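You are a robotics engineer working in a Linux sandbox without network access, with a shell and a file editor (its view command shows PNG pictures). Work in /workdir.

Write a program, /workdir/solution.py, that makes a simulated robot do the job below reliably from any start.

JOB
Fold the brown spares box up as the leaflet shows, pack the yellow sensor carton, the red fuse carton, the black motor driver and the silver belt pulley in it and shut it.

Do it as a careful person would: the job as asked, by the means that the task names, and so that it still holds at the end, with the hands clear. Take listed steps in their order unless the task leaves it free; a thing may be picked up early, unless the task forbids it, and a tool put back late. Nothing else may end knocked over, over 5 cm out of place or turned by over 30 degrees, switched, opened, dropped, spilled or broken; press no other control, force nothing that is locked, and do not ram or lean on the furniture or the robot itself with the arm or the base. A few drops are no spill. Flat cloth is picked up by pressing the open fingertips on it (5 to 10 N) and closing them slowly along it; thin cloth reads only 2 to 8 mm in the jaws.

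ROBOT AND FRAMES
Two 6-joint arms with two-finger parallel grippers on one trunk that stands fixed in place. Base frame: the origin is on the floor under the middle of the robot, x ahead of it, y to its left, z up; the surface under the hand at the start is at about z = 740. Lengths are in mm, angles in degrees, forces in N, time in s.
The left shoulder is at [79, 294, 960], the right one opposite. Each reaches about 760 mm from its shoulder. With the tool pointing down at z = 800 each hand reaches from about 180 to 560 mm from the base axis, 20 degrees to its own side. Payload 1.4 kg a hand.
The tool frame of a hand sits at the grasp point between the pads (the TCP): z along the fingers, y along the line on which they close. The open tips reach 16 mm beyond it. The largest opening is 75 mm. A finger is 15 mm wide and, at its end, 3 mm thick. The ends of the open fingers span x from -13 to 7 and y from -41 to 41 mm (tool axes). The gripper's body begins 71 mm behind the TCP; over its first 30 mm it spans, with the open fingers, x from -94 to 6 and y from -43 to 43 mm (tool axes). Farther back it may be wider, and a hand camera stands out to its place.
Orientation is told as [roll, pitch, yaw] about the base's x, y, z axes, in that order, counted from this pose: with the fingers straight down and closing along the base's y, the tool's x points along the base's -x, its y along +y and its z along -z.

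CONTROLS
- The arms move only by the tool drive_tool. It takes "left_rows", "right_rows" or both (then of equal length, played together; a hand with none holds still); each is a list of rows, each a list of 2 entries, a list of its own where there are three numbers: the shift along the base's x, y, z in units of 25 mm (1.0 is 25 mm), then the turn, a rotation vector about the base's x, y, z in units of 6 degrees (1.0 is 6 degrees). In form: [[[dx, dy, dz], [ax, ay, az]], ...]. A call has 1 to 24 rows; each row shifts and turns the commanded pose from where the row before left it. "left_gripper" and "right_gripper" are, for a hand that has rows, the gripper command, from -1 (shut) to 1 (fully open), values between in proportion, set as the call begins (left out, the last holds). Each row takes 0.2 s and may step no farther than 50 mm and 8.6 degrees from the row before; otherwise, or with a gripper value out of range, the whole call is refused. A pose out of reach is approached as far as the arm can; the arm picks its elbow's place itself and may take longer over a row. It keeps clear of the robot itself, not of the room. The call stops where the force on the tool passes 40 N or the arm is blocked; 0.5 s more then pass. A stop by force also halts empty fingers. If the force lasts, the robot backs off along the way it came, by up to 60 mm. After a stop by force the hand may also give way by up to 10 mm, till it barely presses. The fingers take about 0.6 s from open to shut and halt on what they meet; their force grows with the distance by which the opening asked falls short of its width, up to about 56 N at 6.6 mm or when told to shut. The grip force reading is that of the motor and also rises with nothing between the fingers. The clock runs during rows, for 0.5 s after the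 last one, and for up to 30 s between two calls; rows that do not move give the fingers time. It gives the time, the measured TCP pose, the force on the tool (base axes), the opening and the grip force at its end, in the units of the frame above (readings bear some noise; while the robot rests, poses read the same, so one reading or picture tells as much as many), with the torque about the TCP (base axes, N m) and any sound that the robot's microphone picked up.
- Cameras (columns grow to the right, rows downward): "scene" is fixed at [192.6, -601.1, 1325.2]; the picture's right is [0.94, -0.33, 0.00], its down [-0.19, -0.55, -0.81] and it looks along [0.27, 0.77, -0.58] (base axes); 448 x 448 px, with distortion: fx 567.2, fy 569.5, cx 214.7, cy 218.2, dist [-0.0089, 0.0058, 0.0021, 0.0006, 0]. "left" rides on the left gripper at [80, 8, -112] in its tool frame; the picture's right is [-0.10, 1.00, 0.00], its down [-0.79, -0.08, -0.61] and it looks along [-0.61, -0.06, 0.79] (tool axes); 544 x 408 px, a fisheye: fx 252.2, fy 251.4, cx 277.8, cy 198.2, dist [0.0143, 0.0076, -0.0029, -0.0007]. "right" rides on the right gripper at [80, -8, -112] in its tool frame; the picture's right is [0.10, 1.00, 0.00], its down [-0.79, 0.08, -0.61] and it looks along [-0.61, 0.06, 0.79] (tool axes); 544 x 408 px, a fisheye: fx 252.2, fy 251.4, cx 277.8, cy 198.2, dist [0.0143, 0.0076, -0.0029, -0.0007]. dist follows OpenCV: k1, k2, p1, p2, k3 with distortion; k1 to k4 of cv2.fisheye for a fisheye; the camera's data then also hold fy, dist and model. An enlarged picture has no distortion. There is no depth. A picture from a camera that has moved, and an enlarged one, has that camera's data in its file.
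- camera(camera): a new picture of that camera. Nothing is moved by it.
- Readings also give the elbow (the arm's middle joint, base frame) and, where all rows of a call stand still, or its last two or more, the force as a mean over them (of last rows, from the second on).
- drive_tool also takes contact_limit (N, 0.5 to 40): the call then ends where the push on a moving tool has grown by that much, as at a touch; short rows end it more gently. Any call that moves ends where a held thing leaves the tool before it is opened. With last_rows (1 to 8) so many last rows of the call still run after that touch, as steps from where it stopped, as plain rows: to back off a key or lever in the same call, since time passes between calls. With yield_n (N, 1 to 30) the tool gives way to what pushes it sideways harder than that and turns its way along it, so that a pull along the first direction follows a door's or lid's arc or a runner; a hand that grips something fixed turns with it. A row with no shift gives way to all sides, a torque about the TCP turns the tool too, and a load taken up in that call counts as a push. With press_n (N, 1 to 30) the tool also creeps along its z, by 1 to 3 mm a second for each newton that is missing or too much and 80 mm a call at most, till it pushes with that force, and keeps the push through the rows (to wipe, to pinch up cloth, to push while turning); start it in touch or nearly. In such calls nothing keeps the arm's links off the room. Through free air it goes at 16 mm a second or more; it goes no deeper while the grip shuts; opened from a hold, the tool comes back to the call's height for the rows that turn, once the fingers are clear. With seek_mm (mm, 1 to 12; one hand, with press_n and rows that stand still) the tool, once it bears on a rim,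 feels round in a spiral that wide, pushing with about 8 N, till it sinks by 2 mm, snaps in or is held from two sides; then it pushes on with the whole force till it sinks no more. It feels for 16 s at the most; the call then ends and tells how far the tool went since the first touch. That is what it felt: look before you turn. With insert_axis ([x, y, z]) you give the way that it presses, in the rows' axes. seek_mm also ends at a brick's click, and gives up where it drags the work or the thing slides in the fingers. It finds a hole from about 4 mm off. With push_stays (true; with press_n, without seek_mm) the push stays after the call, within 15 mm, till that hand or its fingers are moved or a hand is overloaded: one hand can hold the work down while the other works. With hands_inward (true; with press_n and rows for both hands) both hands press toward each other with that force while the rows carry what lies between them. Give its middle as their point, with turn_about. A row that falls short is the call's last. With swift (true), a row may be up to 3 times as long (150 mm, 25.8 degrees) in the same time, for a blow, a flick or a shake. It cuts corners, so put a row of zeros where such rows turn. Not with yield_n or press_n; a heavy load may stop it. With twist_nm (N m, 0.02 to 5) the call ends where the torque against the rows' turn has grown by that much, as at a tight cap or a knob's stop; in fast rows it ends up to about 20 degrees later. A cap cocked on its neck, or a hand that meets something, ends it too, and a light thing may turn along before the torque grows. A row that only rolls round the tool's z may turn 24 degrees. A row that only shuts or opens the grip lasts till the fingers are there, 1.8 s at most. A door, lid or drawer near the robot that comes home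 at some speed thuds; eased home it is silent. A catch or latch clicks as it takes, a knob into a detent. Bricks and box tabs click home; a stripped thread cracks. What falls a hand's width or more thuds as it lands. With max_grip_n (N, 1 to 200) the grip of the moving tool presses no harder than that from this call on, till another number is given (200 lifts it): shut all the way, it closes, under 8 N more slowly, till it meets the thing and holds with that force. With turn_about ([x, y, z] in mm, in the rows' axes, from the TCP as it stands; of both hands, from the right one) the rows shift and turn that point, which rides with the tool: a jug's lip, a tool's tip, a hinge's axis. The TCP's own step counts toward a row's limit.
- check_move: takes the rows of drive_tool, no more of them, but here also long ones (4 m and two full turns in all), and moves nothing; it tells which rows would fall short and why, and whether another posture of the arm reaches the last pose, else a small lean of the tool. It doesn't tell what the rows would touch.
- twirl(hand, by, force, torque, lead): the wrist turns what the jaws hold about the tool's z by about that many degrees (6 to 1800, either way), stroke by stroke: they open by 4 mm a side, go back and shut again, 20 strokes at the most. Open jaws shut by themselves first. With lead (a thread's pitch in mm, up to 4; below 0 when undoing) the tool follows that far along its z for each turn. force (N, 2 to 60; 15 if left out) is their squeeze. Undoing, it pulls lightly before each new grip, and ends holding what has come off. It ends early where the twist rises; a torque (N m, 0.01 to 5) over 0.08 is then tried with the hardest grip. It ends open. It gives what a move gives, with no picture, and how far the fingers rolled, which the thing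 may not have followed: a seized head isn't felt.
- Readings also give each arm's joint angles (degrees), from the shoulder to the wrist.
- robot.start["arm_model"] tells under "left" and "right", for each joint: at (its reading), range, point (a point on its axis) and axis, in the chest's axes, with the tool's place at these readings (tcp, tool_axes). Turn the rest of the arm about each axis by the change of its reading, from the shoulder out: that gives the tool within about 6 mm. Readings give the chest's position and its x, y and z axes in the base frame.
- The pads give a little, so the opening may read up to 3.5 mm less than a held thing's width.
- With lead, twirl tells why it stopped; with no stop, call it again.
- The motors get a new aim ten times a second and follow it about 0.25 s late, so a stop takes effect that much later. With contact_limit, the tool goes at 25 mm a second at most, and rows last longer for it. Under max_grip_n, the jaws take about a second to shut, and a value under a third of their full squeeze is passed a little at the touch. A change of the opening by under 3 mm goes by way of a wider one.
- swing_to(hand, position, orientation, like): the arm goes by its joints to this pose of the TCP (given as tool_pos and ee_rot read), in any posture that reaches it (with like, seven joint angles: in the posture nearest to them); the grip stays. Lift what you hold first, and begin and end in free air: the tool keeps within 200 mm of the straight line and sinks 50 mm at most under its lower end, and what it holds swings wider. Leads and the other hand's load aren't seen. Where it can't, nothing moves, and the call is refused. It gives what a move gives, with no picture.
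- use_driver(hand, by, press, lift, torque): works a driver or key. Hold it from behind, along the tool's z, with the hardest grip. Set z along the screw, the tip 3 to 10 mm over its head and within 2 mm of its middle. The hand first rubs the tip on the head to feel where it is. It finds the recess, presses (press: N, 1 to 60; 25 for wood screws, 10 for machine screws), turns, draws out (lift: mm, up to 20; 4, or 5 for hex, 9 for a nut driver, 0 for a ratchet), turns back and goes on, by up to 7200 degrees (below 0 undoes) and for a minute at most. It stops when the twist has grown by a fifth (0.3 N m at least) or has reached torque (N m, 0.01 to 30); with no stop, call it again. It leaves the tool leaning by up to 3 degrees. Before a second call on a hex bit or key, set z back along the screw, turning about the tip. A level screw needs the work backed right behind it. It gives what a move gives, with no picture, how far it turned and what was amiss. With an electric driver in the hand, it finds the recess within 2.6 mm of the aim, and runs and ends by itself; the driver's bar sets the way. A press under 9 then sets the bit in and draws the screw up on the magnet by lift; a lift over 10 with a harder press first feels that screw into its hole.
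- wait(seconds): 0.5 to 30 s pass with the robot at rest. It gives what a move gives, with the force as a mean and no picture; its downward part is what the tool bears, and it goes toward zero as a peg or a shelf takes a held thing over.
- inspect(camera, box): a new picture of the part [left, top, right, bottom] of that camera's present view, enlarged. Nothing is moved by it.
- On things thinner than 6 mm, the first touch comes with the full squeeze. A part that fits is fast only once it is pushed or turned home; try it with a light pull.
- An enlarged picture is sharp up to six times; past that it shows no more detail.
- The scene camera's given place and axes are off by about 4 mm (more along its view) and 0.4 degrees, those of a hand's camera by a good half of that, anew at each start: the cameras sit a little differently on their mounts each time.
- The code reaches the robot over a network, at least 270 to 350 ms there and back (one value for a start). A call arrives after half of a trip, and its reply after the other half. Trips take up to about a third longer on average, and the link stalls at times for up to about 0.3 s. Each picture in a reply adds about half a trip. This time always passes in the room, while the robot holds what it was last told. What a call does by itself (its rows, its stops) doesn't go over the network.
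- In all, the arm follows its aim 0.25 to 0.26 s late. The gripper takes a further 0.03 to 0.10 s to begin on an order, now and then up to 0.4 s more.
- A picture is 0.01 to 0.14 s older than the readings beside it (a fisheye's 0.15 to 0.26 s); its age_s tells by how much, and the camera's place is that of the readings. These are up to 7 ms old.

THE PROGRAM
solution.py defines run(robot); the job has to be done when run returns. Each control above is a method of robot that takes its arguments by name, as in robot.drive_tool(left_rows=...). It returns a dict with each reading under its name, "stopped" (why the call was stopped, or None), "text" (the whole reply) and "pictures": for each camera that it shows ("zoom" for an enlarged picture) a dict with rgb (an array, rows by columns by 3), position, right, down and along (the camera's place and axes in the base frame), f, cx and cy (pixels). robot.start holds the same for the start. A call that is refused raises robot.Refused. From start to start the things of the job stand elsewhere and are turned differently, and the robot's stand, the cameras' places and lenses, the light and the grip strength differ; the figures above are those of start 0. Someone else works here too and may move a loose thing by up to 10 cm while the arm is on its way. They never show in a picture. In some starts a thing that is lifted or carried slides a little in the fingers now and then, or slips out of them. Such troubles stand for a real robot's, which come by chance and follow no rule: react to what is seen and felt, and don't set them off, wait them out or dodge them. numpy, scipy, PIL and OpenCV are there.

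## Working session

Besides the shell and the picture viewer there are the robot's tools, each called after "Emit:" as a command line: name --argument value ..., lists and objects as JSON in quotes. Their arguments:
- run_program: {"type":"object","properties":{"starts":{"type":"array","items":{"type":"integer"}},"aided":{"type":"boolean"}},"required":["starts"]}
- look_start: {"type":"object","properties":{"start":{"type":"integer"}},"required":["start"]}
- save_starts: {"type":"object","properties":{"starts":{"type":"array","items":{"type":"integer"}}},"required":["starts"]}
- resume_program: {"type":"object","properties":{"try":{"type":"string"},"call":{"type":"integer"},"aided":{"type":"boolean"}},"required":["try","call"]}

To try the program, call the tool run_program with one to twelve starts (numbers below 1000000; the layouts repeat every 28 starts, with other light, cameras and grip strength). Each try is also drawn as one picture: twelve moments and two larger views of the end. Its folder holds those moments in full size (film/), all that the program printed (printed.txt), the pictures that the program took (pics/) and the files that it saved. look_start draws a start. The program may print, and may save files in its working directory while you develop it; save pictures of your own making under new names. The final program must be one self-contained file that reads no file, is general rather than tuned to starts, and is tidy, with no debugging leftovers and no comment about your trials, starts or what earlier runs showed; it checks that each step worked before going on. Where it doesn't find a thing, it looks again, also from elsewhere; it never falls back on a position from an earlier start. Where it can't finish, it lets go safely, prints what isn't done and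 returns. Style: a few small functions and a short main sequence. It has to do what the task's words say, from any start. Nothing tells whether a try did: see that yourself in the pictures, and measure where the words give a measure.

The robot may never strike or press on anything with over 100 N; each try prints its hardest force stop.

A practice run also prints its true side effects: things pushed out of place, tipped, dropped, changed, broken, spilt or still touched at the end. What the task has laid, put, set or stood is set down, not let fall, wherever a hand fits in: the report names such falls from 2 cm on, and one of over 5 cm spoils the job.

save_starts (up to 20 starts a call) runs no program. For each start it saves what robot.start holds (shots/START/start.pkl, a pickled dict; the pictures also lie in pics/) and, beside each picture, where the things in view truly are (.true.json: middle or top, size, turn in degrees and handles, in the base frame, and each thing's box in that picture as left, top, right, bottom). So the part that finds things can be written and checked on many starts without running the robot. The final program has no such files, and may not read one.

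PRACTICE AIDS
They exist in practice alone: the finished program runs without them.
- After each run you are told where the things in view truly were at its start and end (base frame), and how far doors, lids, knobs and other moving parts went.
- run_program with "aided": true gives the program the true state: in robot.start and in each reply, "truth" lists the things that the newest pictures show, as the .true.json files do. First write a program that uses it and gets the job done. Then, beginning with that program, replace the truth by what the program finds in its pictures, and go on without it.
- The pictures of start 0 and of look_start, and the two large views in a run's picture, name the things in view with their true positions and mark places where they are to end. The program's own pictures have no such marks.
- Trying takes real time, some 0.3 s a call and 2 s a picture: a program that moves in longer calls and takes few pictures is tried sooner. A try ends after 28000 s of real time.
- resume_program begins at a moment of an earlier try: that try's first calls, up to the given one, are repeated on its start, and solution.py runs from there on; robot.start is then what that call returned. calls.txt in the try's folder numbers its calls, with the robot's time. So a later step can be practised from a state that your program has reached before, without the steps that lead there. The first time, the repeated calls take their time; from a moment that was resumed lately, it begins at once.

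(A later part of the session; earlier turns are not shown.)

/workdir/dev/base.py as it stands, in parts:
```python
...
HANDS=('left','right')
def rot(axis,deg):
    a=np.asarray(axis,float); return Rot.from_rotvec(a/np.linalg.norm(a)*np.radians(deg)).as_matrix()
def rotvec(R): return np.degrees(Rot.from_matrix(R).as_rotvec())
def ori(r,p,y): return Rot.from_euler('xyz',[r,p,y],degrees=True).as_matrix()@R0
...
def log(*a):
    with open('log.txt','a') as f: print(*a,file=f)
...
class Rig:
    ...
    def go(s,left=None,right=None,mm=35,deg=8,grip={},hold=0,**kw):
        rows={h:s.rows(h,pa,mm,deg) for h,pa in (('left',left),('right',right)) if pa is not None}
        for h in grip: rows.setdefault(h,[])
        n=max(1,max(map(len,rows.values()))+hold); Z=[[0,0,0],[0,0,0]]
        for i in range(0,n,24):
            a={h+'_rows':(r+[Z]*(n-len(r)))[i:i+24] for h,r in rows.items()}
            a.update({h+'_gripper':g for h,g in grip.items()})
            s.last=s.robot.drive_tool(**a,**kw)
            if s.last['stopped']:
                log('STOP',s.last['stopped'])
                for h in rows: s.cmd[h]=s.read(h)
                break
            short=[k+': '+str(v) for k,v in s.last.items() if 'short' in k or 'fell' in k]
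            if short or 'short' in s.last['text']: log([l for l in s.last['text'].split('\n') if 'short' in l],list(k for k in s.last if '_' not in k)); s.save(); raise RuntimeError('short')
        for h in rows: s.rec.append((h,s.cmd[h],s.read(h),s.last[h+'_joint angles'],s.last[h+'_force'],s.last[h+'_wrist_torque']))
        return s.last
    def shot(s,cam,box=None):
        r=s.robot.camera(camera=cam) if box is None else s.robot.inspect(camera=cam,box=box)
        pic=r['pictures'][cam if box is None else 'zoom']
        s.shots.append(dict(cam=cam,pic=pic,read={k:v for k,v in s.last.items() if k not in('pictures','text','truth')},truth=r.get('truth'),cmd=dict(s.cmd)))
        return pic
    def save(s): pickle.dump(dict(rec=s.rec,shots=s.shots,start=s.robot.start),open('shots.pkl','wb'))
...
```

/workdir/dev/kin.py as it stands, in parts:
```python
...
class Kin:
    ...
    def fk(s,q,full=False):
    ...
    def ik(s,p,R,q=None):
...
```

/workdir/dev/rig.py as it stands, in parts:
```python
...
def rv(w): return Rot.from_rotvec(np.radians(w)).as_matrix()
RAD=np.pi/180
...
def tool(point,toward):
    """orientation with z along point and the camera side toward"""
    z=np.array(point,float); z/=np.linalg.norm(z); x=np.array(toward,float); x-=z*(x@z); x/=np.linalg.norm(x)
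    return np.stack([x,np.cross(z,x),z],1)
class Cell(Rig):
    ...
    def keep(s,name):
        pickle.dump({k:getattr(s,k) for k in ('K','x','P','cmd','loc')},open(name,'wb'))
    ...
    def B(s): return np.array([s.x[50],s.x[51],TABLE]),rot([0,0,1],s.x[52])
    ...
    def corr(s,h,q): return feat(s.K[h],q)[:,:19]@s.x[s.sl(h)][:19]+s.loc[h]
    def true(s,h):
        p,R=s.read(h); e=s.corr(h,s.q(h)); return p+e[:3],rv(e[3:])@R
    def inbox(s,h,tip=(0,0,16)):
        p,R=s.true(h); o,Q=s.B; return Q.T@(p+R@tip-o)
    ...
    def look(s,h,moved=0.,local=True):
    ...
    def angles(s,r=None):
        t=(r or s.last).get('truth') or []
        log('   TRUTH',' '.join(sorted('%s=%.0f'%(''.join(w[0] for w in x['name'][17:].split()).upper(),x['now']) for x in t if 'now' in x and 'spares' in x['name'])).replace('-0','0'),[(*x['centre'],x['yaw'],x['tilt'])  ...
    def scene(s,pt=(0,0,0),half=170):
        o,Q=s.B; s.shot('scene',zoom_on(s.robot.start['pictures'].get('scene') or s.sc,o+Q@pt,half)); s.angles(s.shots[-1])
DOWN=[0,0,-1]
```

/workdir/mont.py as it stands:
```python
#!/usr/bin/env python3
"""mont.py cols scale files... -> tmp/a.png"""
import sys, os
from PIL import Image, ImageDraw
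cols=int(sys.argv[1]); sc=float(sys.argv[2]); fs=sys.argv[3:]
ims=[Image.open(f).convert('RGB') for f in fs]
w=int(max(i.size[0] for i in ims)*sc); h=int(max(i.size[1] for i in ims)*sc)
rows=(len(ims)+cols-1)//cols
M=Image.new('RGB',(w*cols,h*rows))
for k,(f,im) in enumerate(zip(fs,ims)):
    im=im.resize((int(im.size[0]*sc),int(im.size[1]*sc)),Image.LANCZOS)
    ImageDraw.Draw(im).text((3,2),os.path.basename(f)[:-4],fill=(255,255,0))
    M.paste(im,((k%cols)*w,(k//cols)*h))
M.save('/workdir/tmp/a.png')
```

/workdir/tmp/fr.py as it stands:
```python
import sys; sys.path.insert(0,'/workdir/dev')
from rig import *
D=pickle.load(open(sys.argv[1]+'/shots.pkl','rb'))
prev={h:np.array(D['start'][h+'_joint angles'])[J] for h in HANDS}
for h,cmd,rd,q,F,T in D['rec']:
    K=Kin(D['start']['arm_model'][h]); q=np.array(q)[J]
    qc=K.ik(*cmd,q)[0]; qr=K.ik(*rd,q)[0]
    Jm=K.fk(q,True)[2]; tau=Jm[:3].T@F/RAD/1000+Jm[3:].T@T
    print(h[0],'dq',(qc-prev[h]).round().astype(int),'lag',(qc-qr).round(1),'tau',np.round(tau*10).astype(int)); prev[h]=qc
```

Emit:
run_program --starts '[8]' --aided true

```text
start 8: the program ran to its end; ended at 54 s after 37 calls; force stops 0; side effects: spares box is still touched; picture: runs/008_start8/film.png
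truly, at the start (base frame, mm): brown spares box middle [341.0, 157.0, 741.0], turned -167.0 degrees; yellow sensor carton middle [568.0, 211.0, 750.0], turned 4.0 degrees; brown spares box inside top [341.0, 155.0, 743.0], turned -167.0 degrees; red fuse carton middle [578.0, -61.0, 750.0], turned -129.0 degrees; black motor driver middle [530.0, -191.0, 749.0], turned 4.0 degrees; silver belt pulley middle [590.0, 90.0, 750.0], turned -145.0 degrees; yellow plug middle [253.0, -421.0, 746.0], turned -90.0 degrees; yellow plug middle [253.0, -461.0, 746.0], turned -90.0 degrees; yellow plug middle [253.0, -381.0, 746.0], turned -90.0 degrees; yellow plug middle [253.0, -341.0, 746.0], turned -90.0 degrees; brown spares box right side middle [234.0, 133.0, 741.0], turned to -0.0 degrees (shut 90.0, open 0.0); yellow lead middle [410.0, -422.0, 743.0]; yellow lead middle [410.0, -462.0, 743.0]; yellow lead middle [410.0, -382.0, 743.0]; brown spares box front wall middle [318.0, 257.0, 741.0], turned to -0.0 degrees (shut 90.0, open 0.0); brown spares box right front ear middle [211.0, 233.0, 741.0], turned to -0.0 degrees (shut 90.0, open 0.0)
truly, at the end (base frame, mm): brown spares box middle [351.0, 175.0, 741.0], turned -167.0 degrees; yellow sensor carton middle [568.0, 211.0, 750.0], turned 4.0 degrees; brown spares box inside top [351.0, 173.0, 743.0], turned -167.0 degrees; red fuse carton middle [578.0, -61.0, 750.0], turned -129.0 degrees; black motor driver middle [530.0, -191.0, 749.0], turned 4.0 degrees; silver belt pulley middle [590.0, 90.0, 750.0], turned -145.0 degrees; brown spares box back wall middle [374.0, 75.0, 741.0], turned to 0.0 degrees (shut 90.0, open 0.0); brown spares box left side middle [458.0, 200.0, 742.0], turned to 1.2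 degrees (shut 90.0, open 0.0); brown spares box left front ear middle [434.0, 300.0, 742.0], turned to -0.0 degrees (shut 90.0, open 0.0); brown spares box left back ear middle [481.0, 101.0, 742.0], turned to 0.1 degrees (shut 90.0, open 0.0); brown spares box right back ear middle [267.0, 51.0, 742.0], turned to 0.1 degrees (shut 90.0, open 0.0); brown spares box lid middle [396.0, -19.0, 742.0], turned to -0.0 degrees (shut 90.0, open 0.0); brown spares box right side middle [244.0, 150.0, 742.0], turned to 0.1 degrees (shut 90.0, open 0.0); brown spares box front wall middle [328.0, 275.0, 742.0], turned to 0.0 degrees (shut 90.0, open 0.0); brown spares box left lid wing middle [493.0, 0.0, 742.0], turned to 0.0 degrees (shut 90.0, open 0.0); brown spares box wall top middle [321.0, 303.0, 742.0], turned to 0.0 degrees (shut 90.0, open 0.0)
truly, parts that move: brown spares box right side turns from 90 (shut) to 0 (open) degrees: -0 at the start, -0 to 0.1 on the way, 0.1 at the end; brown spares box front wall turns from 90 (shut) to 0 (open) degrees: -0 at the start, -0 to -0 on the way, 0 at the end; brown spares box right front ear turns from 90 (shut) to 0 (open) degrees: -0 at the start, -0 to -0 on the way, -0 at the end; brown spares box lid flap turns from 90 (shut) to 0 (open) degrees: 0 at the start, 0 to 0 on the way, 0 at the end; brown spares box lid turns from 90 (shut) to 0 (open) degrees: 0 at the start, 0 to 0 on the way, -0 at the end; brown spares box left lid wing turns from 90 (shut) to 0 (open) degrees: 0 at the start, 0 to 0 on the way, 0 at the end; brown spares box right lid wing turns from 90 (shut) to 0 (open) degrees: 0 at the start, 0 to 0 on the way, 0 at the end; brown spares box back wall turns from 90 (shut) to 0 (open) degrees: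 -0 at the start, -0 to -0 on the way, 0 at the end
```

```bash
cd /workdir; ./lg
```

```text
/workdir/runs/008_start8
r want [0 -330 170] at [0.9 -329.7 170.6] F [-4.3 0.1 -1.1]
l want [0 40 150] at [-3.2 37.3 150.2] F [0.9 -1.9 0.8]
look left n 263 innov [0.8 -3.1 -0.6 -0.9 -0.9 4.3] box [341. 157. -347.]
l want [30 0 100] at [30.3 5.5 101.1] F [-2.8 2.8 -1.8]
look left n 196 innov [-0.9 3.5 1.3 0.3 0.2 0.7] box [341. 157. -347.]
l want [100 20 60] at [97.2 17.1 62.] F [-4.3 1.7 -0.1]
look left n 188 innov [-1.2 -3.1 -1.2 0.1 0.1 -0.3] box [341. 157. -347.]
l want [100 150 120] at [104. 146.4 114.1] F [3.6 -0.9 -0.7]
r want [0 -140 150] at [-6.6 -139.8 154.5] F [-5.5 -3.9 -1.3]
look right n 252 innov [-4.5 7.7 -1.3 1.3 -2. -1.2] box [341.1 157. -346.9]
r want [30 -90 100] at [33.2 -93.2 106.5] F [-6.4 -4.4 -0.2]
look right n 198 innov [4.4 -5.2 -1.5 0.2 0.1 -0.4] box [341.1 157. -346.9]
r want [10 -60 -22] at [23.4 -52.4 8.2] F [-3.6 -3.8 12.6]
l want [150 40 30] at [148.1 45.2 34.8] F [-4.4 3.2 0.1]
look left n 141 innov [-10. -15. -1.3 -0.2 0.3 0.4] box [341. 157.1 -346.9]
l want [150 40 10] at [145.3 39.8 15.2] F [-3.5 1.4 1.]
l want [150 40 5] at [147.6 38.7 12.4] F [-3.8 1.9 0.9]
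l want [150 40 0] at [148.9 37.8 8.8] F [-3.1 1.1 1.9]
l want [150 40 -5] at [150.6 37. 3.8] F [-2.5 0.8 1.7]
l want [150 40 -10] at [150.2 37.2 -0.3] F [-3.7 -0.1 3.1]
l want [140 40 -7] at [149.1 36.1 0.] F [5.5 -2.6 3.2]
l want [133 40 -7] at [148.2 35.2 -0.5] F [5.1 -3.3 3.2]
l want [126 40 -7] at [147.4 34.7 -0.2] F [6.5 -1.4 2.6]
l want [119 40 -7] at [147. 35.1 -0.4] F [7.4 -1.3 2.7]
 TRUTH BW=0 FW=0 L=0 LBE=0 LFE=0 LLW=0 LS=0 RBE=0 RS=0 WT=0 [(351.0, 174.0, 741.0, -167.0, 0)]
l want [119 40 -2] at [145.8 35.1 -0.] F [7.2 -1.3 0.6]
 TRUTH BW=0 FW=0 L=0 LBE=0 LFE=0 LLW=0 LS=0 RBE=0 RS=0 WT=0 [(351.0, 174.0, 741.0, -167.0, 0)]
l want [119 40 3] at [136.4 37.6 0.4] F [5.5 -1.6 -0.7]
 TRUTH BW=0 FW=0 L=0 LBE=0 LFE=0 LLW=0 LS=0 RBE=0 RS=0 WT=0 [(351.0, 174.0, 741.0, -167.0, 0)]
l want [119 40 8] at [132.5 39.2 0.6] F [5.9 -1.6 -2.1]
 TRUTH BW=0 FW=0 IW=0 L=0 LBE=0 LFE=0 LS=0 RBE=0 RS=0 WT=0 [(351.0, 174.0, 741.0, -167.0, 0)]
l want [119 40 13] at [132.4 39.3 3.] F [7. -0.3 -3.1]
 TRUTH BW=0 FW=0 IW=0 L=0 LBE=0 LFE=0 LS=3 RBE=0 RS=0 WT=0 [(351.0, 174.0, 741.0, -167.0, 0)]
l want [117 40 18] at [119.8 43.2 9.7] F [4.1 -1.9 -2.8]
 TRUTH BW=0 FW=0 IW=0 L=0 LBE=0 LFE=0 LS=1 RBE=0 RS=0 WT=0 [(351.0, 175.0, 741.0, -167.0, 0)]
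l want [112 40 24] at [115.2 43.2 16.2] F [4.8 -1.4 -1.4]
 TRUTH BW=0 FW=0 IW=0 L=0 LBE=0 LFE=0 LS=1 RBE=0 RS=0 WT=0 [(351.0, 175.0, 741.0, -167.0, 0)]
l want [102 40 28] at [101.5 45.2 21.4] F [4.3 -1.2 -1.5]
 TRUTH BW=0 FW=0 IW=0 L=0 LBE=0 LFE=0 LS=1 RBE=0 RS=0 WT=0 [(351.0, 175.0, 741.0, -167.0, 0)]
 TRUTH BW=0 FW=0 IW=0 L=0 LBE=0 LFE=0 LS=1 RBE=0 RS=0 WT=0 [(351.0, 175.0, 741.0, -167.0, 0)]
 TRUTH BW=0 FW=0 IW=0 L=0 LBE=0 LFE=0 LS=1 RBE=0 RS=0 WT=0 [(351.0, 175.0, 741.0, -167.0, 0)]
l want [150 40 30] at [150.2 39.7 36.] F [-6.8 2.3 0.1]
 TRUTH BW=0 FW=0 L=0 LBE=0 LFE=0 LLW=0 LS=1 RBE=0 RS=0 WT=0 [(351.0, 175.0, 741.0, -167.0, 0)]
000_left 000_right 000_scene 003_left 006_left 008_left 009_zoom 013_right 016_right 020_left 027_left 033_left 043_left 044_zoom 
```

```bash
cd /workdir; d=runs/008_start8/pics; ./mont.py 3 1 $d/009_zoom.png $d/027_left.png $d/033_left.png $d/043_left.png $d/044_zoom.png runs/008_start8/film/08*.png; python3 tmp/fr.py runs/008_start8 | sed 's/  */ /g' | tail -22
```

```text
l dq [-18 -15 10 5 0 -17] lag [-0.1 -1.1 0.4 1.1 0.4 -1.3] tau [ 1 -2 -12 -10 -1 0]
r dq [ 25 5 -4 -10 6 25] lag [-0.2 1.1 -0.9 -0.5 0.8 0.7] tau [ 0 9 21 17 0 -2]
r dq [ 1 15 -16 3 -21 -88] lag [ 0.3 1.4 -1.1 0.8 -0.6 -0.6] tau [-1 8 20 19 1 3]
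r dq [ 5 -7 50 -65 0 3] lag [ 0.3 3.1 0.9 -1. -0. 0.3] tau [ -3 -49 -16 -1 0 0]
l dq [ 15 23 -17 5 -5 -30] lag [ 0.3 1.2 -1.1 -0.4 -0.6 0.6] tau [-4 9 18 13 2 2]
l dq [-1 3 -2 -2 1 -1] lag [-0.4 0.9 -0.6 -0.8 -0.1 -0.5] tau [ 0 4 12 10 -1 2]
l dq [ 0 1 0 -1 0 0] lag [-0.4 1.2 -0.5 -0.6 -0.1 -0.4] tau [-1 5 13 11 0 2]
l dq [ 0 1 0 -1 0 0] lag [-0.4 1.3 -0.2 -0.7 -0. -0.5] tau [ 0 -1 9 9 -1 2]
l dq [ 0 1 0 -1 0 0] lag [-0.4 1.2 -0. -0.5 -0.1 -0.5] tau [ 1 -1 6 7 0 1]
l dq [ 0 1 0 -1 0 0] lag [-0.4 1.2 0.2 -1. -0.1 -0.5] tau [ 6 -6 6 9 -2 2]
l dq [ 1 -2 4 -1 0 1] lag [ 0. 0.4 1.3 -0.1 -0.2 0.1] tau [ 1 -26 -29 -14 2 -3]
l dq [ 0 -1 3 -1 0 0] lag [ 0.2 0.3 1.5 1. -0.3 0.5] tau [ 5 -26 -29 -14 0 -3]
l dq [ 0 -1 2 -1 0 0] lag [ 0.4 0.3 1.7 1.9 -0.9 0.8] tau [ -5 -24 -29 -16 4 -3]
l dq [ 0 -1 2 -1 0 0] lag [ 0.7 0.4 1.4 3.3 -1.4 1.3] tau [ -7 -26 -33 -18 5 -4]
l dq [ 0 -1 0 1 0 0] lag [ 0.6 -0.2 1.2 4. -1.4 1.2] tau [ -7 -18 -28 -18 5 -4]
l dq [ 0 -1 0 1 0 0] lag [ 0.4 -0.7 0.9 2.8 -1.1 0.7] tau [ -2 -9 -20 -14 3 -3]
l dq [ 0 -1 0 1 0 0] lag [ 0.5 -1.2 0.5 2.9 -1. 0.7] tau [ -4 -5 -19 -16 2 -3]
l dq [ 0 -1 0 1 0 0] lag [ 0.5 -1.5 0.3 3.4 -1. 0.8] tau [-10 -2 -19 -17 4 -3]
l dq [ 0 -1 0 0 0 0] lag [ 0.3 -1.4 0.2 0.9 -0.8 0.4] tau [ 1 1 -13 -13 0 -3]
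l dq [ 0 -2 1 0 0 0] lag [ 0.3 -1.3 0.3 0.9 -0.9 0.4] tau [ -2 -4 -16 -13 2 -2]
l dq [ 1 -2 3 -1 0 1] lag [ 0.3 -1.2 0.1 0. -0.9 0.4] tau [ -2 -2 -14 -11 2 -2]
l dq [ -3 9 -17 8 1 -3] lag [-0.2 1.5 -1.2 0.7 -0.3 -0.5] tau [ 2 11 23 16 -2 3]
```

View /workdir/tmp/a.png

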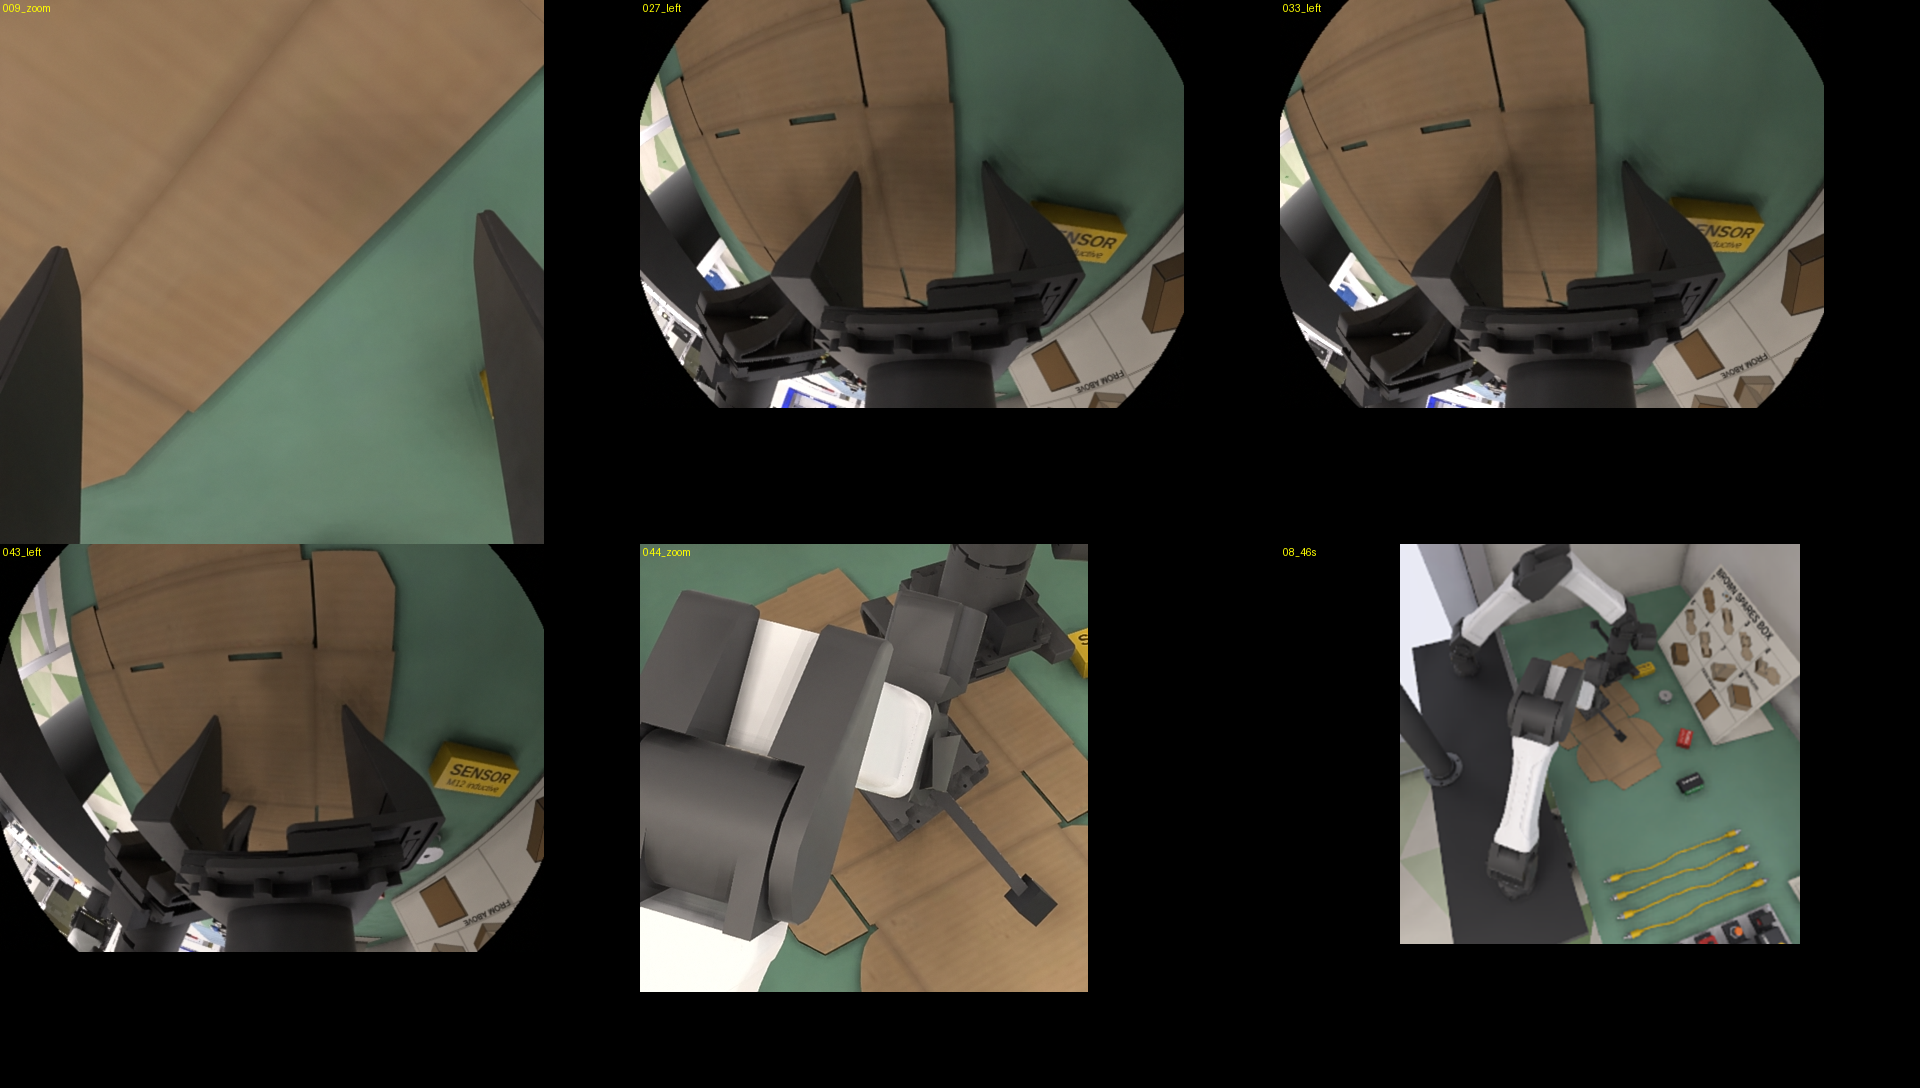

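```bash
cd /workdir; cat > tmp/fr2.py <<'EOF'
import sys; sys.path.insert(0,'/workdir/dev')
from rig import *
np.set_printoptions(precision=2)
for lam in (0,0.02,0.05,.1,.2,.5,1):
  A=[];b=[];A2=[];b2=[]
  for run in ('runs/007_start9','runs/008_start8'):
    D=pickle.load(open(run+'/shots.pkl','rb'))
    for h,cmd,rd,q,F,T in D['rec']:
        K=Kin(D['start']['arm_model'][h]); q=np.array(q)[J]
        lag=K.ik(*cmd,q)[0]-K.ik(*rd,q)[0]
        Jm=K.fk(q,True)[2]; Jv=Jm[:3]/RAD/1000
        M=np.linalg.pinv(Jv.T) if lam==0 else np.linalg.solve((Jf:=np.r_[Jv,Jm[3:]])@Jf.T+np.diag([0,0,0,1,1,1])*lam**2,Jf)[:3]
        A.append(-M*lag); b.append(F)
  A=np.vstack(A);b=np.concatenate(b); x=np.linalg.lstsq(A,b,rcond=None)[0]
  print(lam,x*57.3,(b-A@x).std())
EOF
python3 tmp/fr2.py
```

```text
0 [ 42.31  53.97 135.46  17.39  28.47 -90.89] 1.7862706162356181
0.02 [62.7  41.69 28.11 -0.84 20.04 -6.52] 1.402919887033771
0.05 [62.65 42.07 28.58 -0.79 21.7  -6.59] 1.3938502803710413
0.1 [62.39 43.32 30.17 -0.66 27.27 -6.81] 1.3668166979774383
0.2 [60.52 47.18 35.71 -0.56 44.83 -7.34] 1.3106365044600254
0.5 [43.94 56.1  61.31  0.7  71.07 -4.72] 1.3734736283069455
1 [32.14 55.65 95.1   9.98 53.35 -1.28] 1.592769707076069
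```

```bash
cd /workdir; cat >> dev/rig.py <<'EOF'
KP=np.array([80,80,80,10,10,10.])*RAD
FRIC=np.array([.3,1.1,.9,.7,.6,.6])
FLEX=np.array([.05,.05,.05,.7,1.05,0])
class W:
    """waypoint: tool point tip at p (box frame), orientation R, pushing with F"""
    def __init__(s,p,R,tip=(0,0,16),F=(0,0,0),mm=None,n=None):
        s.p=np.array(p,float); s.R=R; s.tip=np.array(tip,float); s.F=np.array(F,float); s.mm=mm; s.n=n
def plan(g,h,ways,mm,deg):
    o,Q=g.B; K=g.K[h]; st=g.st[h]
    p,R,F,tip0,q,fr=st['p'],st['R'],st['F'],st['tip'],st['q'],st['fr']; out=[]
    for w in ways:
        R1=Q@w.R; a0=p+R@w.tip; a1=o+Q@w.p; F1=Q@w.F; turn=rotvec(R1@R.T)
        n=w.n or max(1,int(np.ceil(max(np.linalg.norm(a1-a0)/(w.mm or mm),np.linalg.norm(turn)/deg,np.linalg.norm(F1-F)/5))))
        for k in np.arange(1,n+1)/n:
            Rk=rv(turn*k)@R; pk=a0+(a1-a0)*k-Rk@w.tip; Fk=F+(F1-F)*k
            e=g.corr(h,q); q1,err,margin=K.ik(pk-e[:3],rv(-e[3:])@Rk,q)
            e=g.corr(h,q1); q1,err,margin=K.ik(pk-e[:3],rv(-e[3:])@Rk,q1)
            Jm=K.fk(q1,True)[2]; tau=(Jm[:3].T@Fk/RAD+Jm[3:].T@np.cross(Rk@w.tip,Fk))/1000
            fr=np.clip(fr+(q1-q)*FRIC/0.25,-FRIC,FRIC); q=q1
            qc=q+tau/KP+tau*FLEX+fr
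            if err>1 or (np.minimum(qc-K.rng[:,0],K.rng[:,1]-qc)<0.3).any(): log('REACH',h,w.p,qc,err); g.save(); raise RuntimeError('reach')
            out.append(K.fk(qc))
        p,R,F=a1-R1@w.tip,R1,F1
    g.st[h]=dict(p=p,R=R,F=F,tip=ways[-1].tip,q=q,fr=fr)
    return out
def sync(g,h):
    p,R=g.true(h); g.st[h]=dict(p=p,R=R,F=np.zeros(3),tip=np.zeros(3),q=g.q(h),fr=np.zeros(6))
def move(g,left=None,right=None,mm=30,deg=7,hold=1,quiet=False,**kw):
    ways={h:(w if isinstance(w,list) else [w]) for h,w in (('left',left),('right',right)) if w is not None}
    g.go(**{h:plan(g,h,w,mm,deg) for h,w in ways.items()},mm=49,deg=8.5,hold=hold,**kw)
    if g.last['stopped']:
        for h in ways: sync(g,h)
    for h,w in ways.items():
        if not quiet: log(h[0],'want',w[-1].p,'err',g.inbox(h,w[-1].tip)-w[-1].p,rotvec(g.B[1].T@g.true(h)[1]@w[-1].R.T),'F',g.B[1].T@g.last.get(h+'_mean force',g.last[h+'_force']),'gap',g.last[h+'_finger_gap'],g.last[h+'_finger_force'])
Cell.move=move
_init=Cell.__init__
def init(s,robot,state=None):
    _init(s,robot,state)
    if not state:
        s.st={}; s.sc=robot.start['pictures']['scene']
        for h in HANDS: sync(s,h)
Cell.__init__=init
Cell.keep=lambda s,name: pickle.dump({k:getattr(s,k) for k in ('K','x','P','cmd','loc','st','sc')},open(name,'wb'))
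EOF
sed -i "s/s.robot.start\['pictures'\].get('scene') or s.sc/s.sc/" dev/rig.py
sed -i "s/s.last\[h+'_force'\],s.last\[h+'_wrist_torque'\]))/s.last.get(h+'_mean force',s.last[h+'_force']),s.last[h+'_wrist_torque']))/" dev/base.py
cat > solution.py <<'EOF'
import sys; sys.path.insert(0,'/workdir/dev')
from rig import *
def run(robot):
    g=Cell(robot)
    for p,R in (([0,40,150],tool([.2,0,-1],[-1,0,0])),([30,0,100],tool([0,-.3,-1],[0,1,0])),([100,20,60],tool([0,0,-1],[-1,1,0]))):
        g.move(left=W(p,R,F=[0,0,0]),hold=2); g.look('left')
    # stiffness: closed tip on the mat
    R=tool([0,0,-1],[-1,1,0])
    g.move(left=[W([130,190,40],R),W([130,190,10],R,mm=10)],grip={'left':-1},hold=3)
    for z in (6,4,2,0,-2): g.move(left=W([130,190,z],R),hold=3)
    for F in ([0,0,-5],[0,0,-10],[0,0,-15],[5,0,-15],[-5,0,-15],[0,5,-15],[0,-5,-15],[0,0,-5]):
        g.move(left=W([130,190,0],R,F=F,n=2),hold=5)
    g.move(left=W([130,190,40],R))
    # pinch
    R=tool([0,0,-1],[0,1,0]); s=np.sign(R[0,1]); tip=(0,-s*39.5,16)
    R=rot([0,1,0],2.2)@R
    g.move(left=[W([68,20,40],R,tip),W([68,20,12],R,tip,mm=10)],grip={'left':1},hold=3); g.look('left',1)
    g.move(left=W([68,20,3],R,tip,mm=4))
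    g.move(left=W([68,20,3],R,tip,F=[0,0,-14]),hold=3); g.shot('left'); g.keep('s1.pkl')
    tip=(0,-s*33,16)
    g.move(left=W([68,20,3],R,tip,F=[0,0,-14],n=2),grip={'left':0.5},max_grip_n=8,hold=5); g.shot('left'); g.angles(g.shots[-1])
    for a in (4,8,12,18,25):
        g.move(left=W([68,20,3],rot([0,1,0],-a)@R,tip,F=[0,0,-14],n=2),hold=2); g.angles()
    g.shot('left'); g.scene()
    g.move(left=W([68,20,3],rot([0,1,0],-a)@R,(0,-s*39.5,16),F=[0,0,-14],n=2),grip={'left':1},hold=4); g.angles()
    g.shot('left')
    g.save()
EOF
```

```text
(no output)
```

Emit:
run_program --starts '[8]' --aided true

```text
start 8: the program ran to its end; ended at 65 s after 37 calls; force stops 0; side effects: spares box is still touched; picture: runs/009_start8/film.png
truly, at the start (base frame, mm): brown spares box middle [341.0, 157.0, 741.0], turned -167.0 degrees; yellow sensor carton middle [568.0, 211.0, 750.0], turned 4.0 degrees; brown spares box inside top [341.0, 155.0, 743.0], turned -167.0 degrees; red fuse carton middle [578.0, -61.0, 750.0], turned -129.0 degrees; black motor driver middle [530.0, -191.0, 749.0], turned 4.0 degrees; silver belt pulley middle [590.0, 90.0, 750.0], turned -145.0 degrees; yellow plug middle [253.0, -421.0, 746.0], turned -90.0 degrees; yellow plug middle [253.0, -461.0, 746.0], turned -90.0 degrees; yellow plug middle [253.0, -381.0, 746.0], turned -90.0 degrees; yellow plug middle [253.0, -341.0, 746.0], turned -90.0 degrees; brown spares box right side middle [234.0, 133.0, 741.0], turned to -0.0 degrees (shut 90.0, open 0.0); yellow lead middle [410.0, -422.0, 743.0]; yellow lead middle [410.0, -462.0, 743.0]; yellow lead middle [410.0, -382.0, 743.0]; brown spares box front wall middle [318.0, 257.0, 741.0], turned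 to -0.0 degrees (shut 90.0, open 0.0); brown spares box right front ear middle [211.0, 233.0, 741.0], turned to -0.0 degrees (shut 90.0, open 0.0)
truly, at the end (base frame, mm): brown spares box middle [341.0, 157.0, 741.0], turned -167.0 degrees; yellow sensor carton middle [568.0, 211.0, 750.0], turned 4.0 degrees; brown spares box inside top [341.0, 155.0, 743.0], turned -167.0 degrees; red fuse carton middle [578.0, -61.0, 750.0], turned -129.0 degrees; black motor driver middle [530.0, -191.0, 749.0], turned 4.0 degrees; silver belt pulley middle [590.0, 90.0, 750.0], turned -145.0 degrees; brown spares box left side middle [448.0, 181.0, 742.0], turned to 0.5 degrees (shut 90.0, open 0.0); brown spares box left front ear middle [425.0, 281.0, 742.0], turned to 0.0 degrees (shut 90.0, open 0.0); brown spares box left back ear middle [470.0, 82.0, 742.0], turned to 0.0 degrees (shut 90.0, open 0.0); brown spares box front wall middle [319.0, 257.0, 742.0], turned to 0.0 degrees (shut 90.0, open 0.0); brown spares box wall top middle [312.0, 285.0, 742.0], turned to -0.0 degrees (shut 90.0, open 0.0); brown spares box back wall middle [363.0, 57.0, 741.0], turned to 0.0 degrees (shut 90.0, open 0.0); brown spares box inner wall middle [306.0, 313.0, 742.0], turned to -0.0 degrees (shut 90.0, open 0.0); brown spares box right side middle [234.0, 133.0, 742.0], turned to -0.0 degrees (shut 90.0, open 0.0); brown spares box left lid wing middle [482.0, -19.0, 742.0], turned to 0.1 degrees (shut 90.0, open 0.0); brown spares box right front ear middle [212.0, 233.0, 742.0], turned to 0.0 degrees (shut 90.0, open 0.0)
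truly, parts that move: brown spares box right side turns from 90 (shut) to 0 (open) degrees: -0 at the start, -0 to -0 on the way, -0 at the end; brown spares box front wall turns from 90 (shut) to 0 (open) degrees: -0 at the start, -0 to -0 on the way, 0 at the end; brown spares box right front ear turns from 90 (shut) to 0 (open) degrees: -0 at the start, -0 to -0 on the way, 0 at the end; brown spares box wall top turns from 90 (shut) to 0 (open) degrees: -0 at the start, -0 to -0 on the way, -0 at the end; brown spares box inner wall turns from 90 (shut) to 0 (open) degrees: -0 at the start, -0 to -0 on the way, -0 at the end; brown spares box left side turns from 90 (shut) to 0 (open) degrees: -0 at the start, -0 to 0.5 on the way, 0.5 at the end; brown spares box left front ear turns from 90 (shut) to 0 (open) degrees: -0 at the start, -0 to -0 on the way, 0 at the end; brown spares box back wall turns from 90 (shut) to 0 (open) degrees: -0 at the start, -0 to -0 on the way, 0 at the end
```

```bash
cd /workdir; ./lg; python3 tmp/fr.py $(ls -d runs/* | tail -1) | sed 's/  */ /g' | sed -n 9,18p
```

```text
/workdir/runs/009_start8
l want [0. 40. 150.] err [-2.4 1.2 -2.2] [0.1 0.6 0.2] F [-0.2 -0.4 1.1] gap 74.8 0.1
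look left n 251 innov [1. -3. -0.4 -0.9 -1. 4.4] box [341. 157. -347.]
l want [30. 0. 100.] err [-0.1 0.7 -1.2] [0.3 0. -0.] F [-2.8 2.8 -0.6] gap 74.8 0.0
look left n 183 innov [-1.2 4.1 0.9 0.3 0.3 0.7] box [341. 157. -347.]
l want [100. 20. 60.] err [-1. -0.5 -0.8] [-0.1 0.2 0.1] F [-4.7 2.5 0.3] gap 74.8 0.0
look left n 191 innov [-1. -3.7 -1. 0. 0.1 -0.3] box [341. 157. -347.]
l want [130. 190. 10.] err [-2.3 2.9 -2.3] [0.3 0.1 0.3] F [0.2 -0. 1.6] gap 0.2 44.6
l want [130. 190. 6.] err [-1.5 3. -1.4] [0.3 0. 0.3] F [-0.3 -0.2 1.9] gap 0.2 44.7
l want [130. 190. 4.] err [-2.1 3.3 -2.3] [0.3 0.1 0.3] F [-0.5 -0.1 1.7] gap 0.2 45.2
l want [130. 190. 2.] err [-1.4 3. -1.5] [0.3 0. 0.3] F [0.1 -0.4 1.9] gap 0.2 44.8
l want [130. 190. 0.] err [-2. 3. -0.3] [0.3 0. 0.3] F [-0.1 -0.3 1.8] gap 0.2 44.5
l want [130. 190. -2.] err [-2.1 3.3 -0.4] [0.3 0.1 0.3] F [-0.3 -0.3 3.1] gap 0.2 44.7
l want [130. 190. 0.] err [-2.3 1.9 -2.3] [0.2 0.1 0.1] F [3.2 -0.7 4.8] gap 0.2 44.7
l want [130. 190. 0.] err [-2.3 2.3 -3.] [0. 0.2 0.1] F [1.9 -0.5 9.7] gap 0.2 44.9
l want [130. 190. 0.] err [-2.6 1.7 -3.7] [0. 0.2 -0.] F [2.1 -0.4 14.9] gap 0.2 44.7
l want [130. 190. 0.] err [-0.9 2.5 -3.5] [0.1 -0.2 -0.] F [-3.9 -0.3 14.6] gap 0.2 44.9
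l want [130. 190. 0.] err [-7.1 1.8 -4.] [-0. 1. 0.2] F [4.9 -0.4 14.8] gap 0.2 45.4
l want [130. 190. 0.] err [-3. 5.2 -3.4] [0.5 0.2 0.2] F [0.9 -5. 13.7] gap 0.2 45.1
l want [130. 190. 0.] err [-2.8 -1.2 -3.6] [-0.3 0.1 -0.2] F [-0.2 4.4 14.8] gap 0.2 44.9
l want [130. 190. 0.] err [-2.5 1.9 -2.3] [0.1 0.2 -0.] F [-0.5 -0.4 5.4] gap 0.2 44.7
l want [130. 190. 40.] err [4.5 1.9 2.7] [0.2 -0.8 -0.1] F [-0.3 0.1 -1.2] gap 0.2 44.9
l want [68. 20. 12.] err [-2. -1. -1.2] [0. 0.3 -0.3] F [-0.2 -0.3 1.6] gap 74.8 0.1
look left n 137 innov [-1.9 1.5 3. 0.4 -0.6 0.4] box [341.6 156.6 -347.1]
l want [68. 20. 3.] err [-0.6 -1.3 4.8] [0.2 0.1 -0.] F [-4.4 1.7 4.6] gap 74.7 0.1
l want [68. 20. 3.] err [-0.6 -1.6 3.1] [0.1 0. -0.] F [-6.6 2.5 18.] gap 74.0 0.1
l want [68. 20. 3.] err [4.3 -3.1 2.5] [-0.7 -1.4 -0.] F [2.7 -1.1 15.2] gap 57.2 0.2
 TRUTH BW=0 FW=0 IW=0 LBE=0 LFE=0 LLW=0 LS=0 RFE=0 RS=0 WT=0 [(341.0, 157.0, 741.0, -167.0, 0)]
l want [68. 20. 3.] err [3.7 -2.9 2.4] [-0.4 -1.2 0.2] F [3. -1.3 15.1] gap 57.0 0.1
 TRUTH BW=0 FW=0 IW=0 LBE=0 LFE=0 LLW=0 LS=0 RFE=0 RS=0 WT=0 [(341.0, 157.0, 741.0, -167.0, 0)]
l want [68. 20. 3.] err [3.4 -2.8 2.7] [-0.9 -0.8 0.2] F [2.9 -1.3 15.1] gap 56.9 0.0
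 TRUTH BW=0 FW=0 IW=0 LBE=0 LFE=0 LLW=0 LS=0 RFE=0 RS=0 WT=0 [(341.0, 157.0, 741.0, -167.0, 0)]
l want [68. 20. 3.] err [2.8 -2.8 2.6] [-0.9 -0.7 0.2] F [2.5 -1.5 14.9] gap 56.8 0.1
 TRUTH BW=0 FW=0 IW=0 LBE=0 LFE=0 LLW=0 LS=0 RFE=0 RS=0 WT=0 [(341.0, 157.0, 741.0, -167.0, 0)]
l want [68. 20. 3.] err [2.1 -2.7 2.5] [-1. -0.5 0.1] F [2.5 -1.2 15.] gap 56.7 0.1
 TRUTH BW=0 FW=0 IW=0 LBE=0 LFE=0 LLW=0 LS=0 RFE=0 RS=0 WT=0 [(341.0, 157.0, 741.0, -167.0, 0)]
l want [68. 20. 3.] err [0.9 -2.2 2.1] [-1. -0.2 -0.] F [2.7 -0.5 14.6] gap 56.4 0.1
 TRUTH BW=0 FW=0 IW=0 LBE=0 LFE=0 LLW=0 LS=0 RFE=0 RS=0 WT=0 [(341.0, 157.0, 741.0, -167.0, 0)]
 TRUTH BW=0 FW=0 IW=0 LBE=0 LFE=0 LLW=0 LS=0 RFE=0 RS=0 WT=0 [(341.0, 157.0, 741.0, -167.0, 0)]
l want [68. 20. 3.] err [4.4 -0.7 2.8] [0.2 -1. 0.3] F [-2. 1.3 13.5] gap 73.9 0.1
 TRUTH BW=0 FW=0 IW=0 LBE=0 LFE=0 LLW=0 LS=0 RFE=0 RS=0 WT=0 [(341.0, 157.0, 741.0, -167.0, 0)]
000_left 000_right 000_scene 002_left 005_left 007_left 029_left 033_left 036_left 043_left 044_zoom 047_left l dq [0 0 0 0 0 0] lag [ 0. 1.3 0.4 -0.5 0.3 -0.5] tau [ 1 -10 -3 2 0 1]
l dq [ 0 0 0 0 -1 0] lag [-0.1 1.3 0.6 -0.3 -0.6 -0.5] tau [ 2 -23 -20 -5 1 0]
l dq [ 0 1 1 -1 -1 0] lag [-0. 2.5 1.3 -1.3 -1.4 -0.4] tau [ 1 -37 -23 -1 2 0]
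l dq [ 0 1 1 -1 -1 0] lag [-0.1 3.8 1.9 -2.3 -2.4 -0.4] tau [ 1 -55 -32 1 5 0]
l dq [ 0 -1 -2 -8 1 -1] lag [ -0. 3. 0.3 -10.1 -1.9 -1.3] tau [ 1 -42 -7 16 3 2]
l dq [ 0 2 3 16 -1 2] lag [-0. 4.7 3.2 5.3 -2.9 0.4] tau [ 1 -62 -44 -7 5 -1]
l dq [-1 -1 -1 -7 7 -2] lag [-1.2 4. 1.9 -1.4 3.2 -1.1] tau [ 18 -50 -27 2 -5 2]
l dq [ 3 0 0 -2 -12 2] lag [ 1.1 3.8 1.6 -3. -8.2 0.4] tau [-16 -50 -22 7 13 -1]
l dq [-1 -3 -1 3 8 -1] lag [-0.1 1.2 0.7 -0.5 -0.5 -0.4] tau [ 2 -18 -7 3 1 0]
l dq [ 0 -7 -4 8 1 0] lag [ 0. -0.9 -0.4 0.9 0.3 -0. ] tau [ 0 5 3 0 0 -1]
```

```bash
cd /workdir; d=runs/009_start8/pics; ./mont.py 3 1 $d/029_left.png $d/033_left.png $d/036_left.png $d/043_left.png $d/044_zoom.png; python3 -c "
from PIL import Image
a=Image.open('tmp/a.png'); a.paste(Image.open('$d/fit004.jpg').resize((544,408)),(1088,448)); a.save('tmp/a.png')"
```

```text
(no output)
```

View /workdir/tmp/a.png

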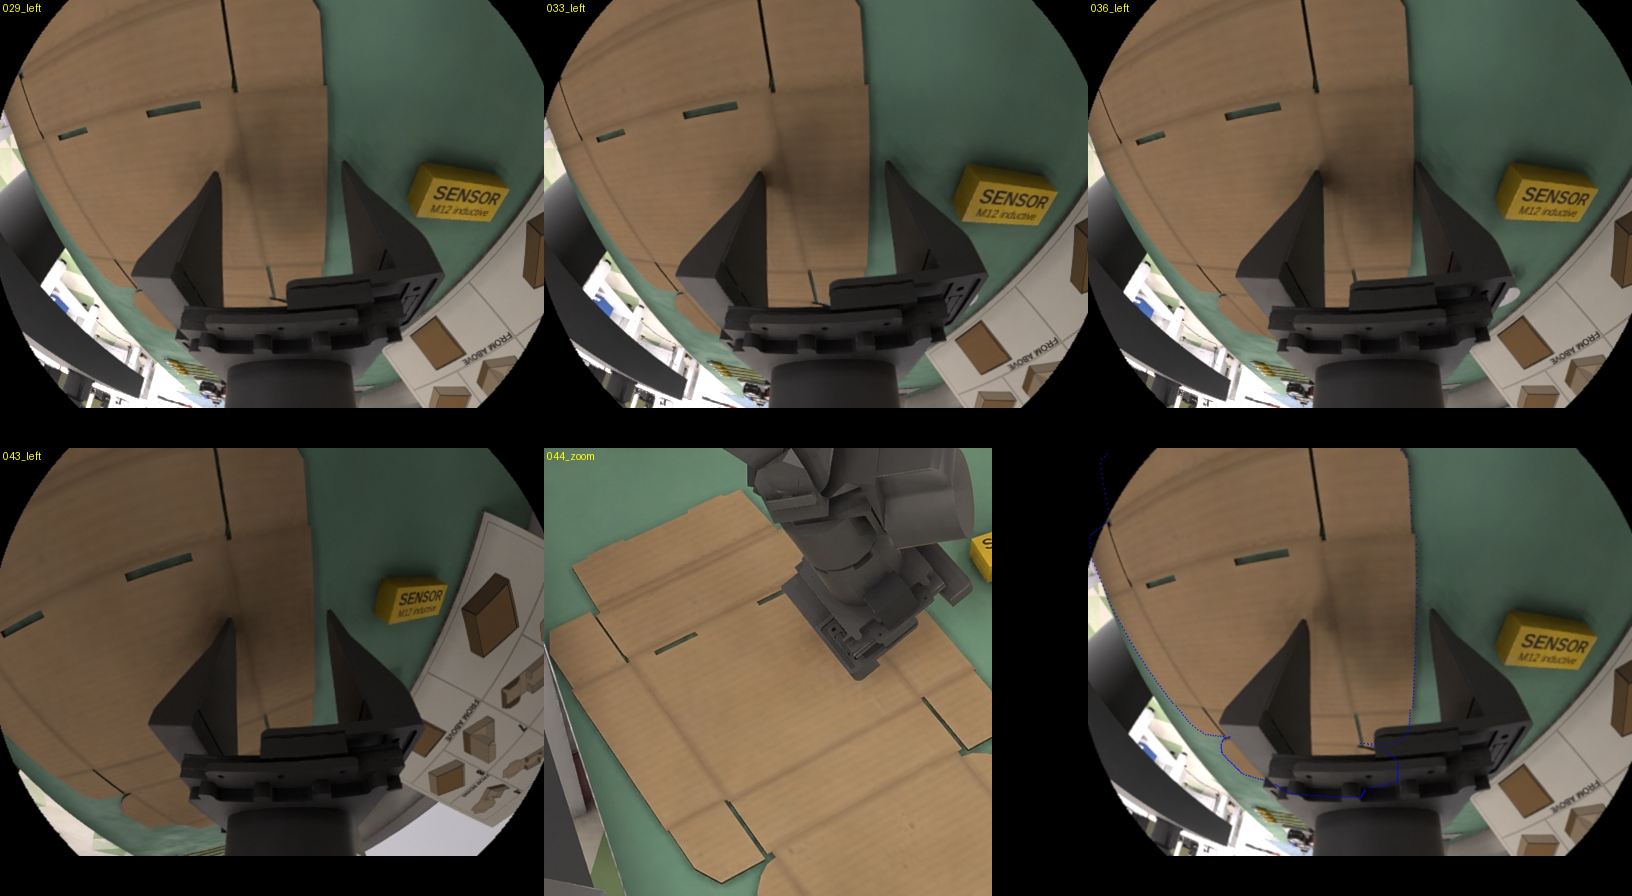

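```bash
cd /workdir; python3 - <<'EOF'
import sys; sys.path.insert(0,'/workdir/dev')
from rig import *
ims=[]
for i in range(14):
    s=pickle.load(open(f'shots/{i}/start.pkl','rb'))
    for h in HANDS:
        p=s['pictures'][h]; R=ori(*s[h+'_ee_rot'])
        if h=='left': print(i,R.T@(p['position']-s[h+'_tool_pos']),(R.T@p['along']).round(2).tolist(),p['f'],p['cx'],p['cy'],p['rgb'].shape,p['model'],s['right_tool_pos'],s['left_tool_pos'])
        ims.append(p['rgb'][130:350,100:460])
M=np.vstack([np.hstack(ims[k*5:k*5+5]) for k in range(4)]); cv2.imwrite('tmp/a.png',M[...,::-1])
EOF
```

```text
0 [  79.     7.4 -111.5] [-0.61, -0.06, 0.79] 252.2 277.8 198.2 (408, 544, 3) fisheye [309.4, -119.4, 976.6] [344.3, 192.5, 950.5]
1 [  79.5    7.4 -111.6] [-0.61, -0.06, 0.79] 252.2 277.8 198.2 (408, 544, 3) fisheye [259.4, -76.4, 994.0] [347.3, 185.3, 950.3]
2 [  79.7    8.2 -111.7] [-0.61, -0.06, 0.79] 252.2 277.8 198.2 (408, 544, 3) fisheye [343.6, -192.6, 950.1] [254.9, 93.7, 1001.5]
3 [  79.2    8.2 -111.6] [-0.61, -0.06, 0.79] 252.2 277.8 198.2 (408, 544, 3) fisheye [314.4, -105.4, 986.7] [289.2, 164.7, 995.4]
4 [  79.6    7.7 -111.6] [-0.61, -0.06, 0.79] 252.2 277.8 198.2 (408, 544, 3) fisheye [279.3, -431.9, 991.1] [334.8, 210.2, 975.7]
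5 [  79.5    7.3 -111.7] [-0.61, -0.06, 0.79] 252.2 277.8 198.2 (408, 544, 3) fisheye [242.5, -484.7, 984.2] [326.3, 72.1, 951.4]
6 [  79.6    7.4 -111.8] [-0.61, -0.06, 0.79] 252.2 277.8 198.2 (408, 544, 3) fisheye [307.2, -124.8, 949.9] [354.9, 171.5, 949.7]
7 [  79.4    7.8 -111.8] [-0.61, -0.06, 0.79] 252.2 277.8 198.2 (408, 544, 3) fisheye [327.9, -519.0, 950.5] [313.6, 107.3, 951.9]
8 [  79.3    8.3 -111.5] [-0.61, -0.06, 0.79] 252.2 277.8 198.2 (408, 544, 3) fisheye [279.0, -436.2, 990.4] [291.0, 166.5, 1013.4]
9 [  79.6    7.2 -111.5] [-0.61, -0.06, 0.79] 252.2 277.8 198.2 (408, 544, 3) fisheye [349.7, -486.1, 951.0] [285.2, 171.4, 984.5]
10 [  79.7    7.5 -111.6] [-0.61, -0.06, 0.79] 252.2 277.8 198.2 (408, 544, 3) fisheye [267.8, -452.6, 978.2] [292.5, 160.8, 1019.4]
11 [  79.3    8.1 -111.8] [-0.61, -0.06, 0.79] 252.2 277.8 198.2 (408, 544, 3) fisheye [269.0, 25.9, 950.0] [310.8, 398.0, 949.2]
12 [  80.     7.5 -111.5] [-0.61, -0.06, 0.79] 252.2 277.8 198.2 (408, 544, 3) fisheye [316.1, -531.8, 952.7] [315.1, 102.6, 950.4]
13 [  79.8    7.4 -111.8] [-0.61, -0.06, 0.79] 252.2 277.8 198.2 (408, 544, 3) fisheye [304.1, -387.1, 946.0] [312.8, 242.6, 949.2]
```

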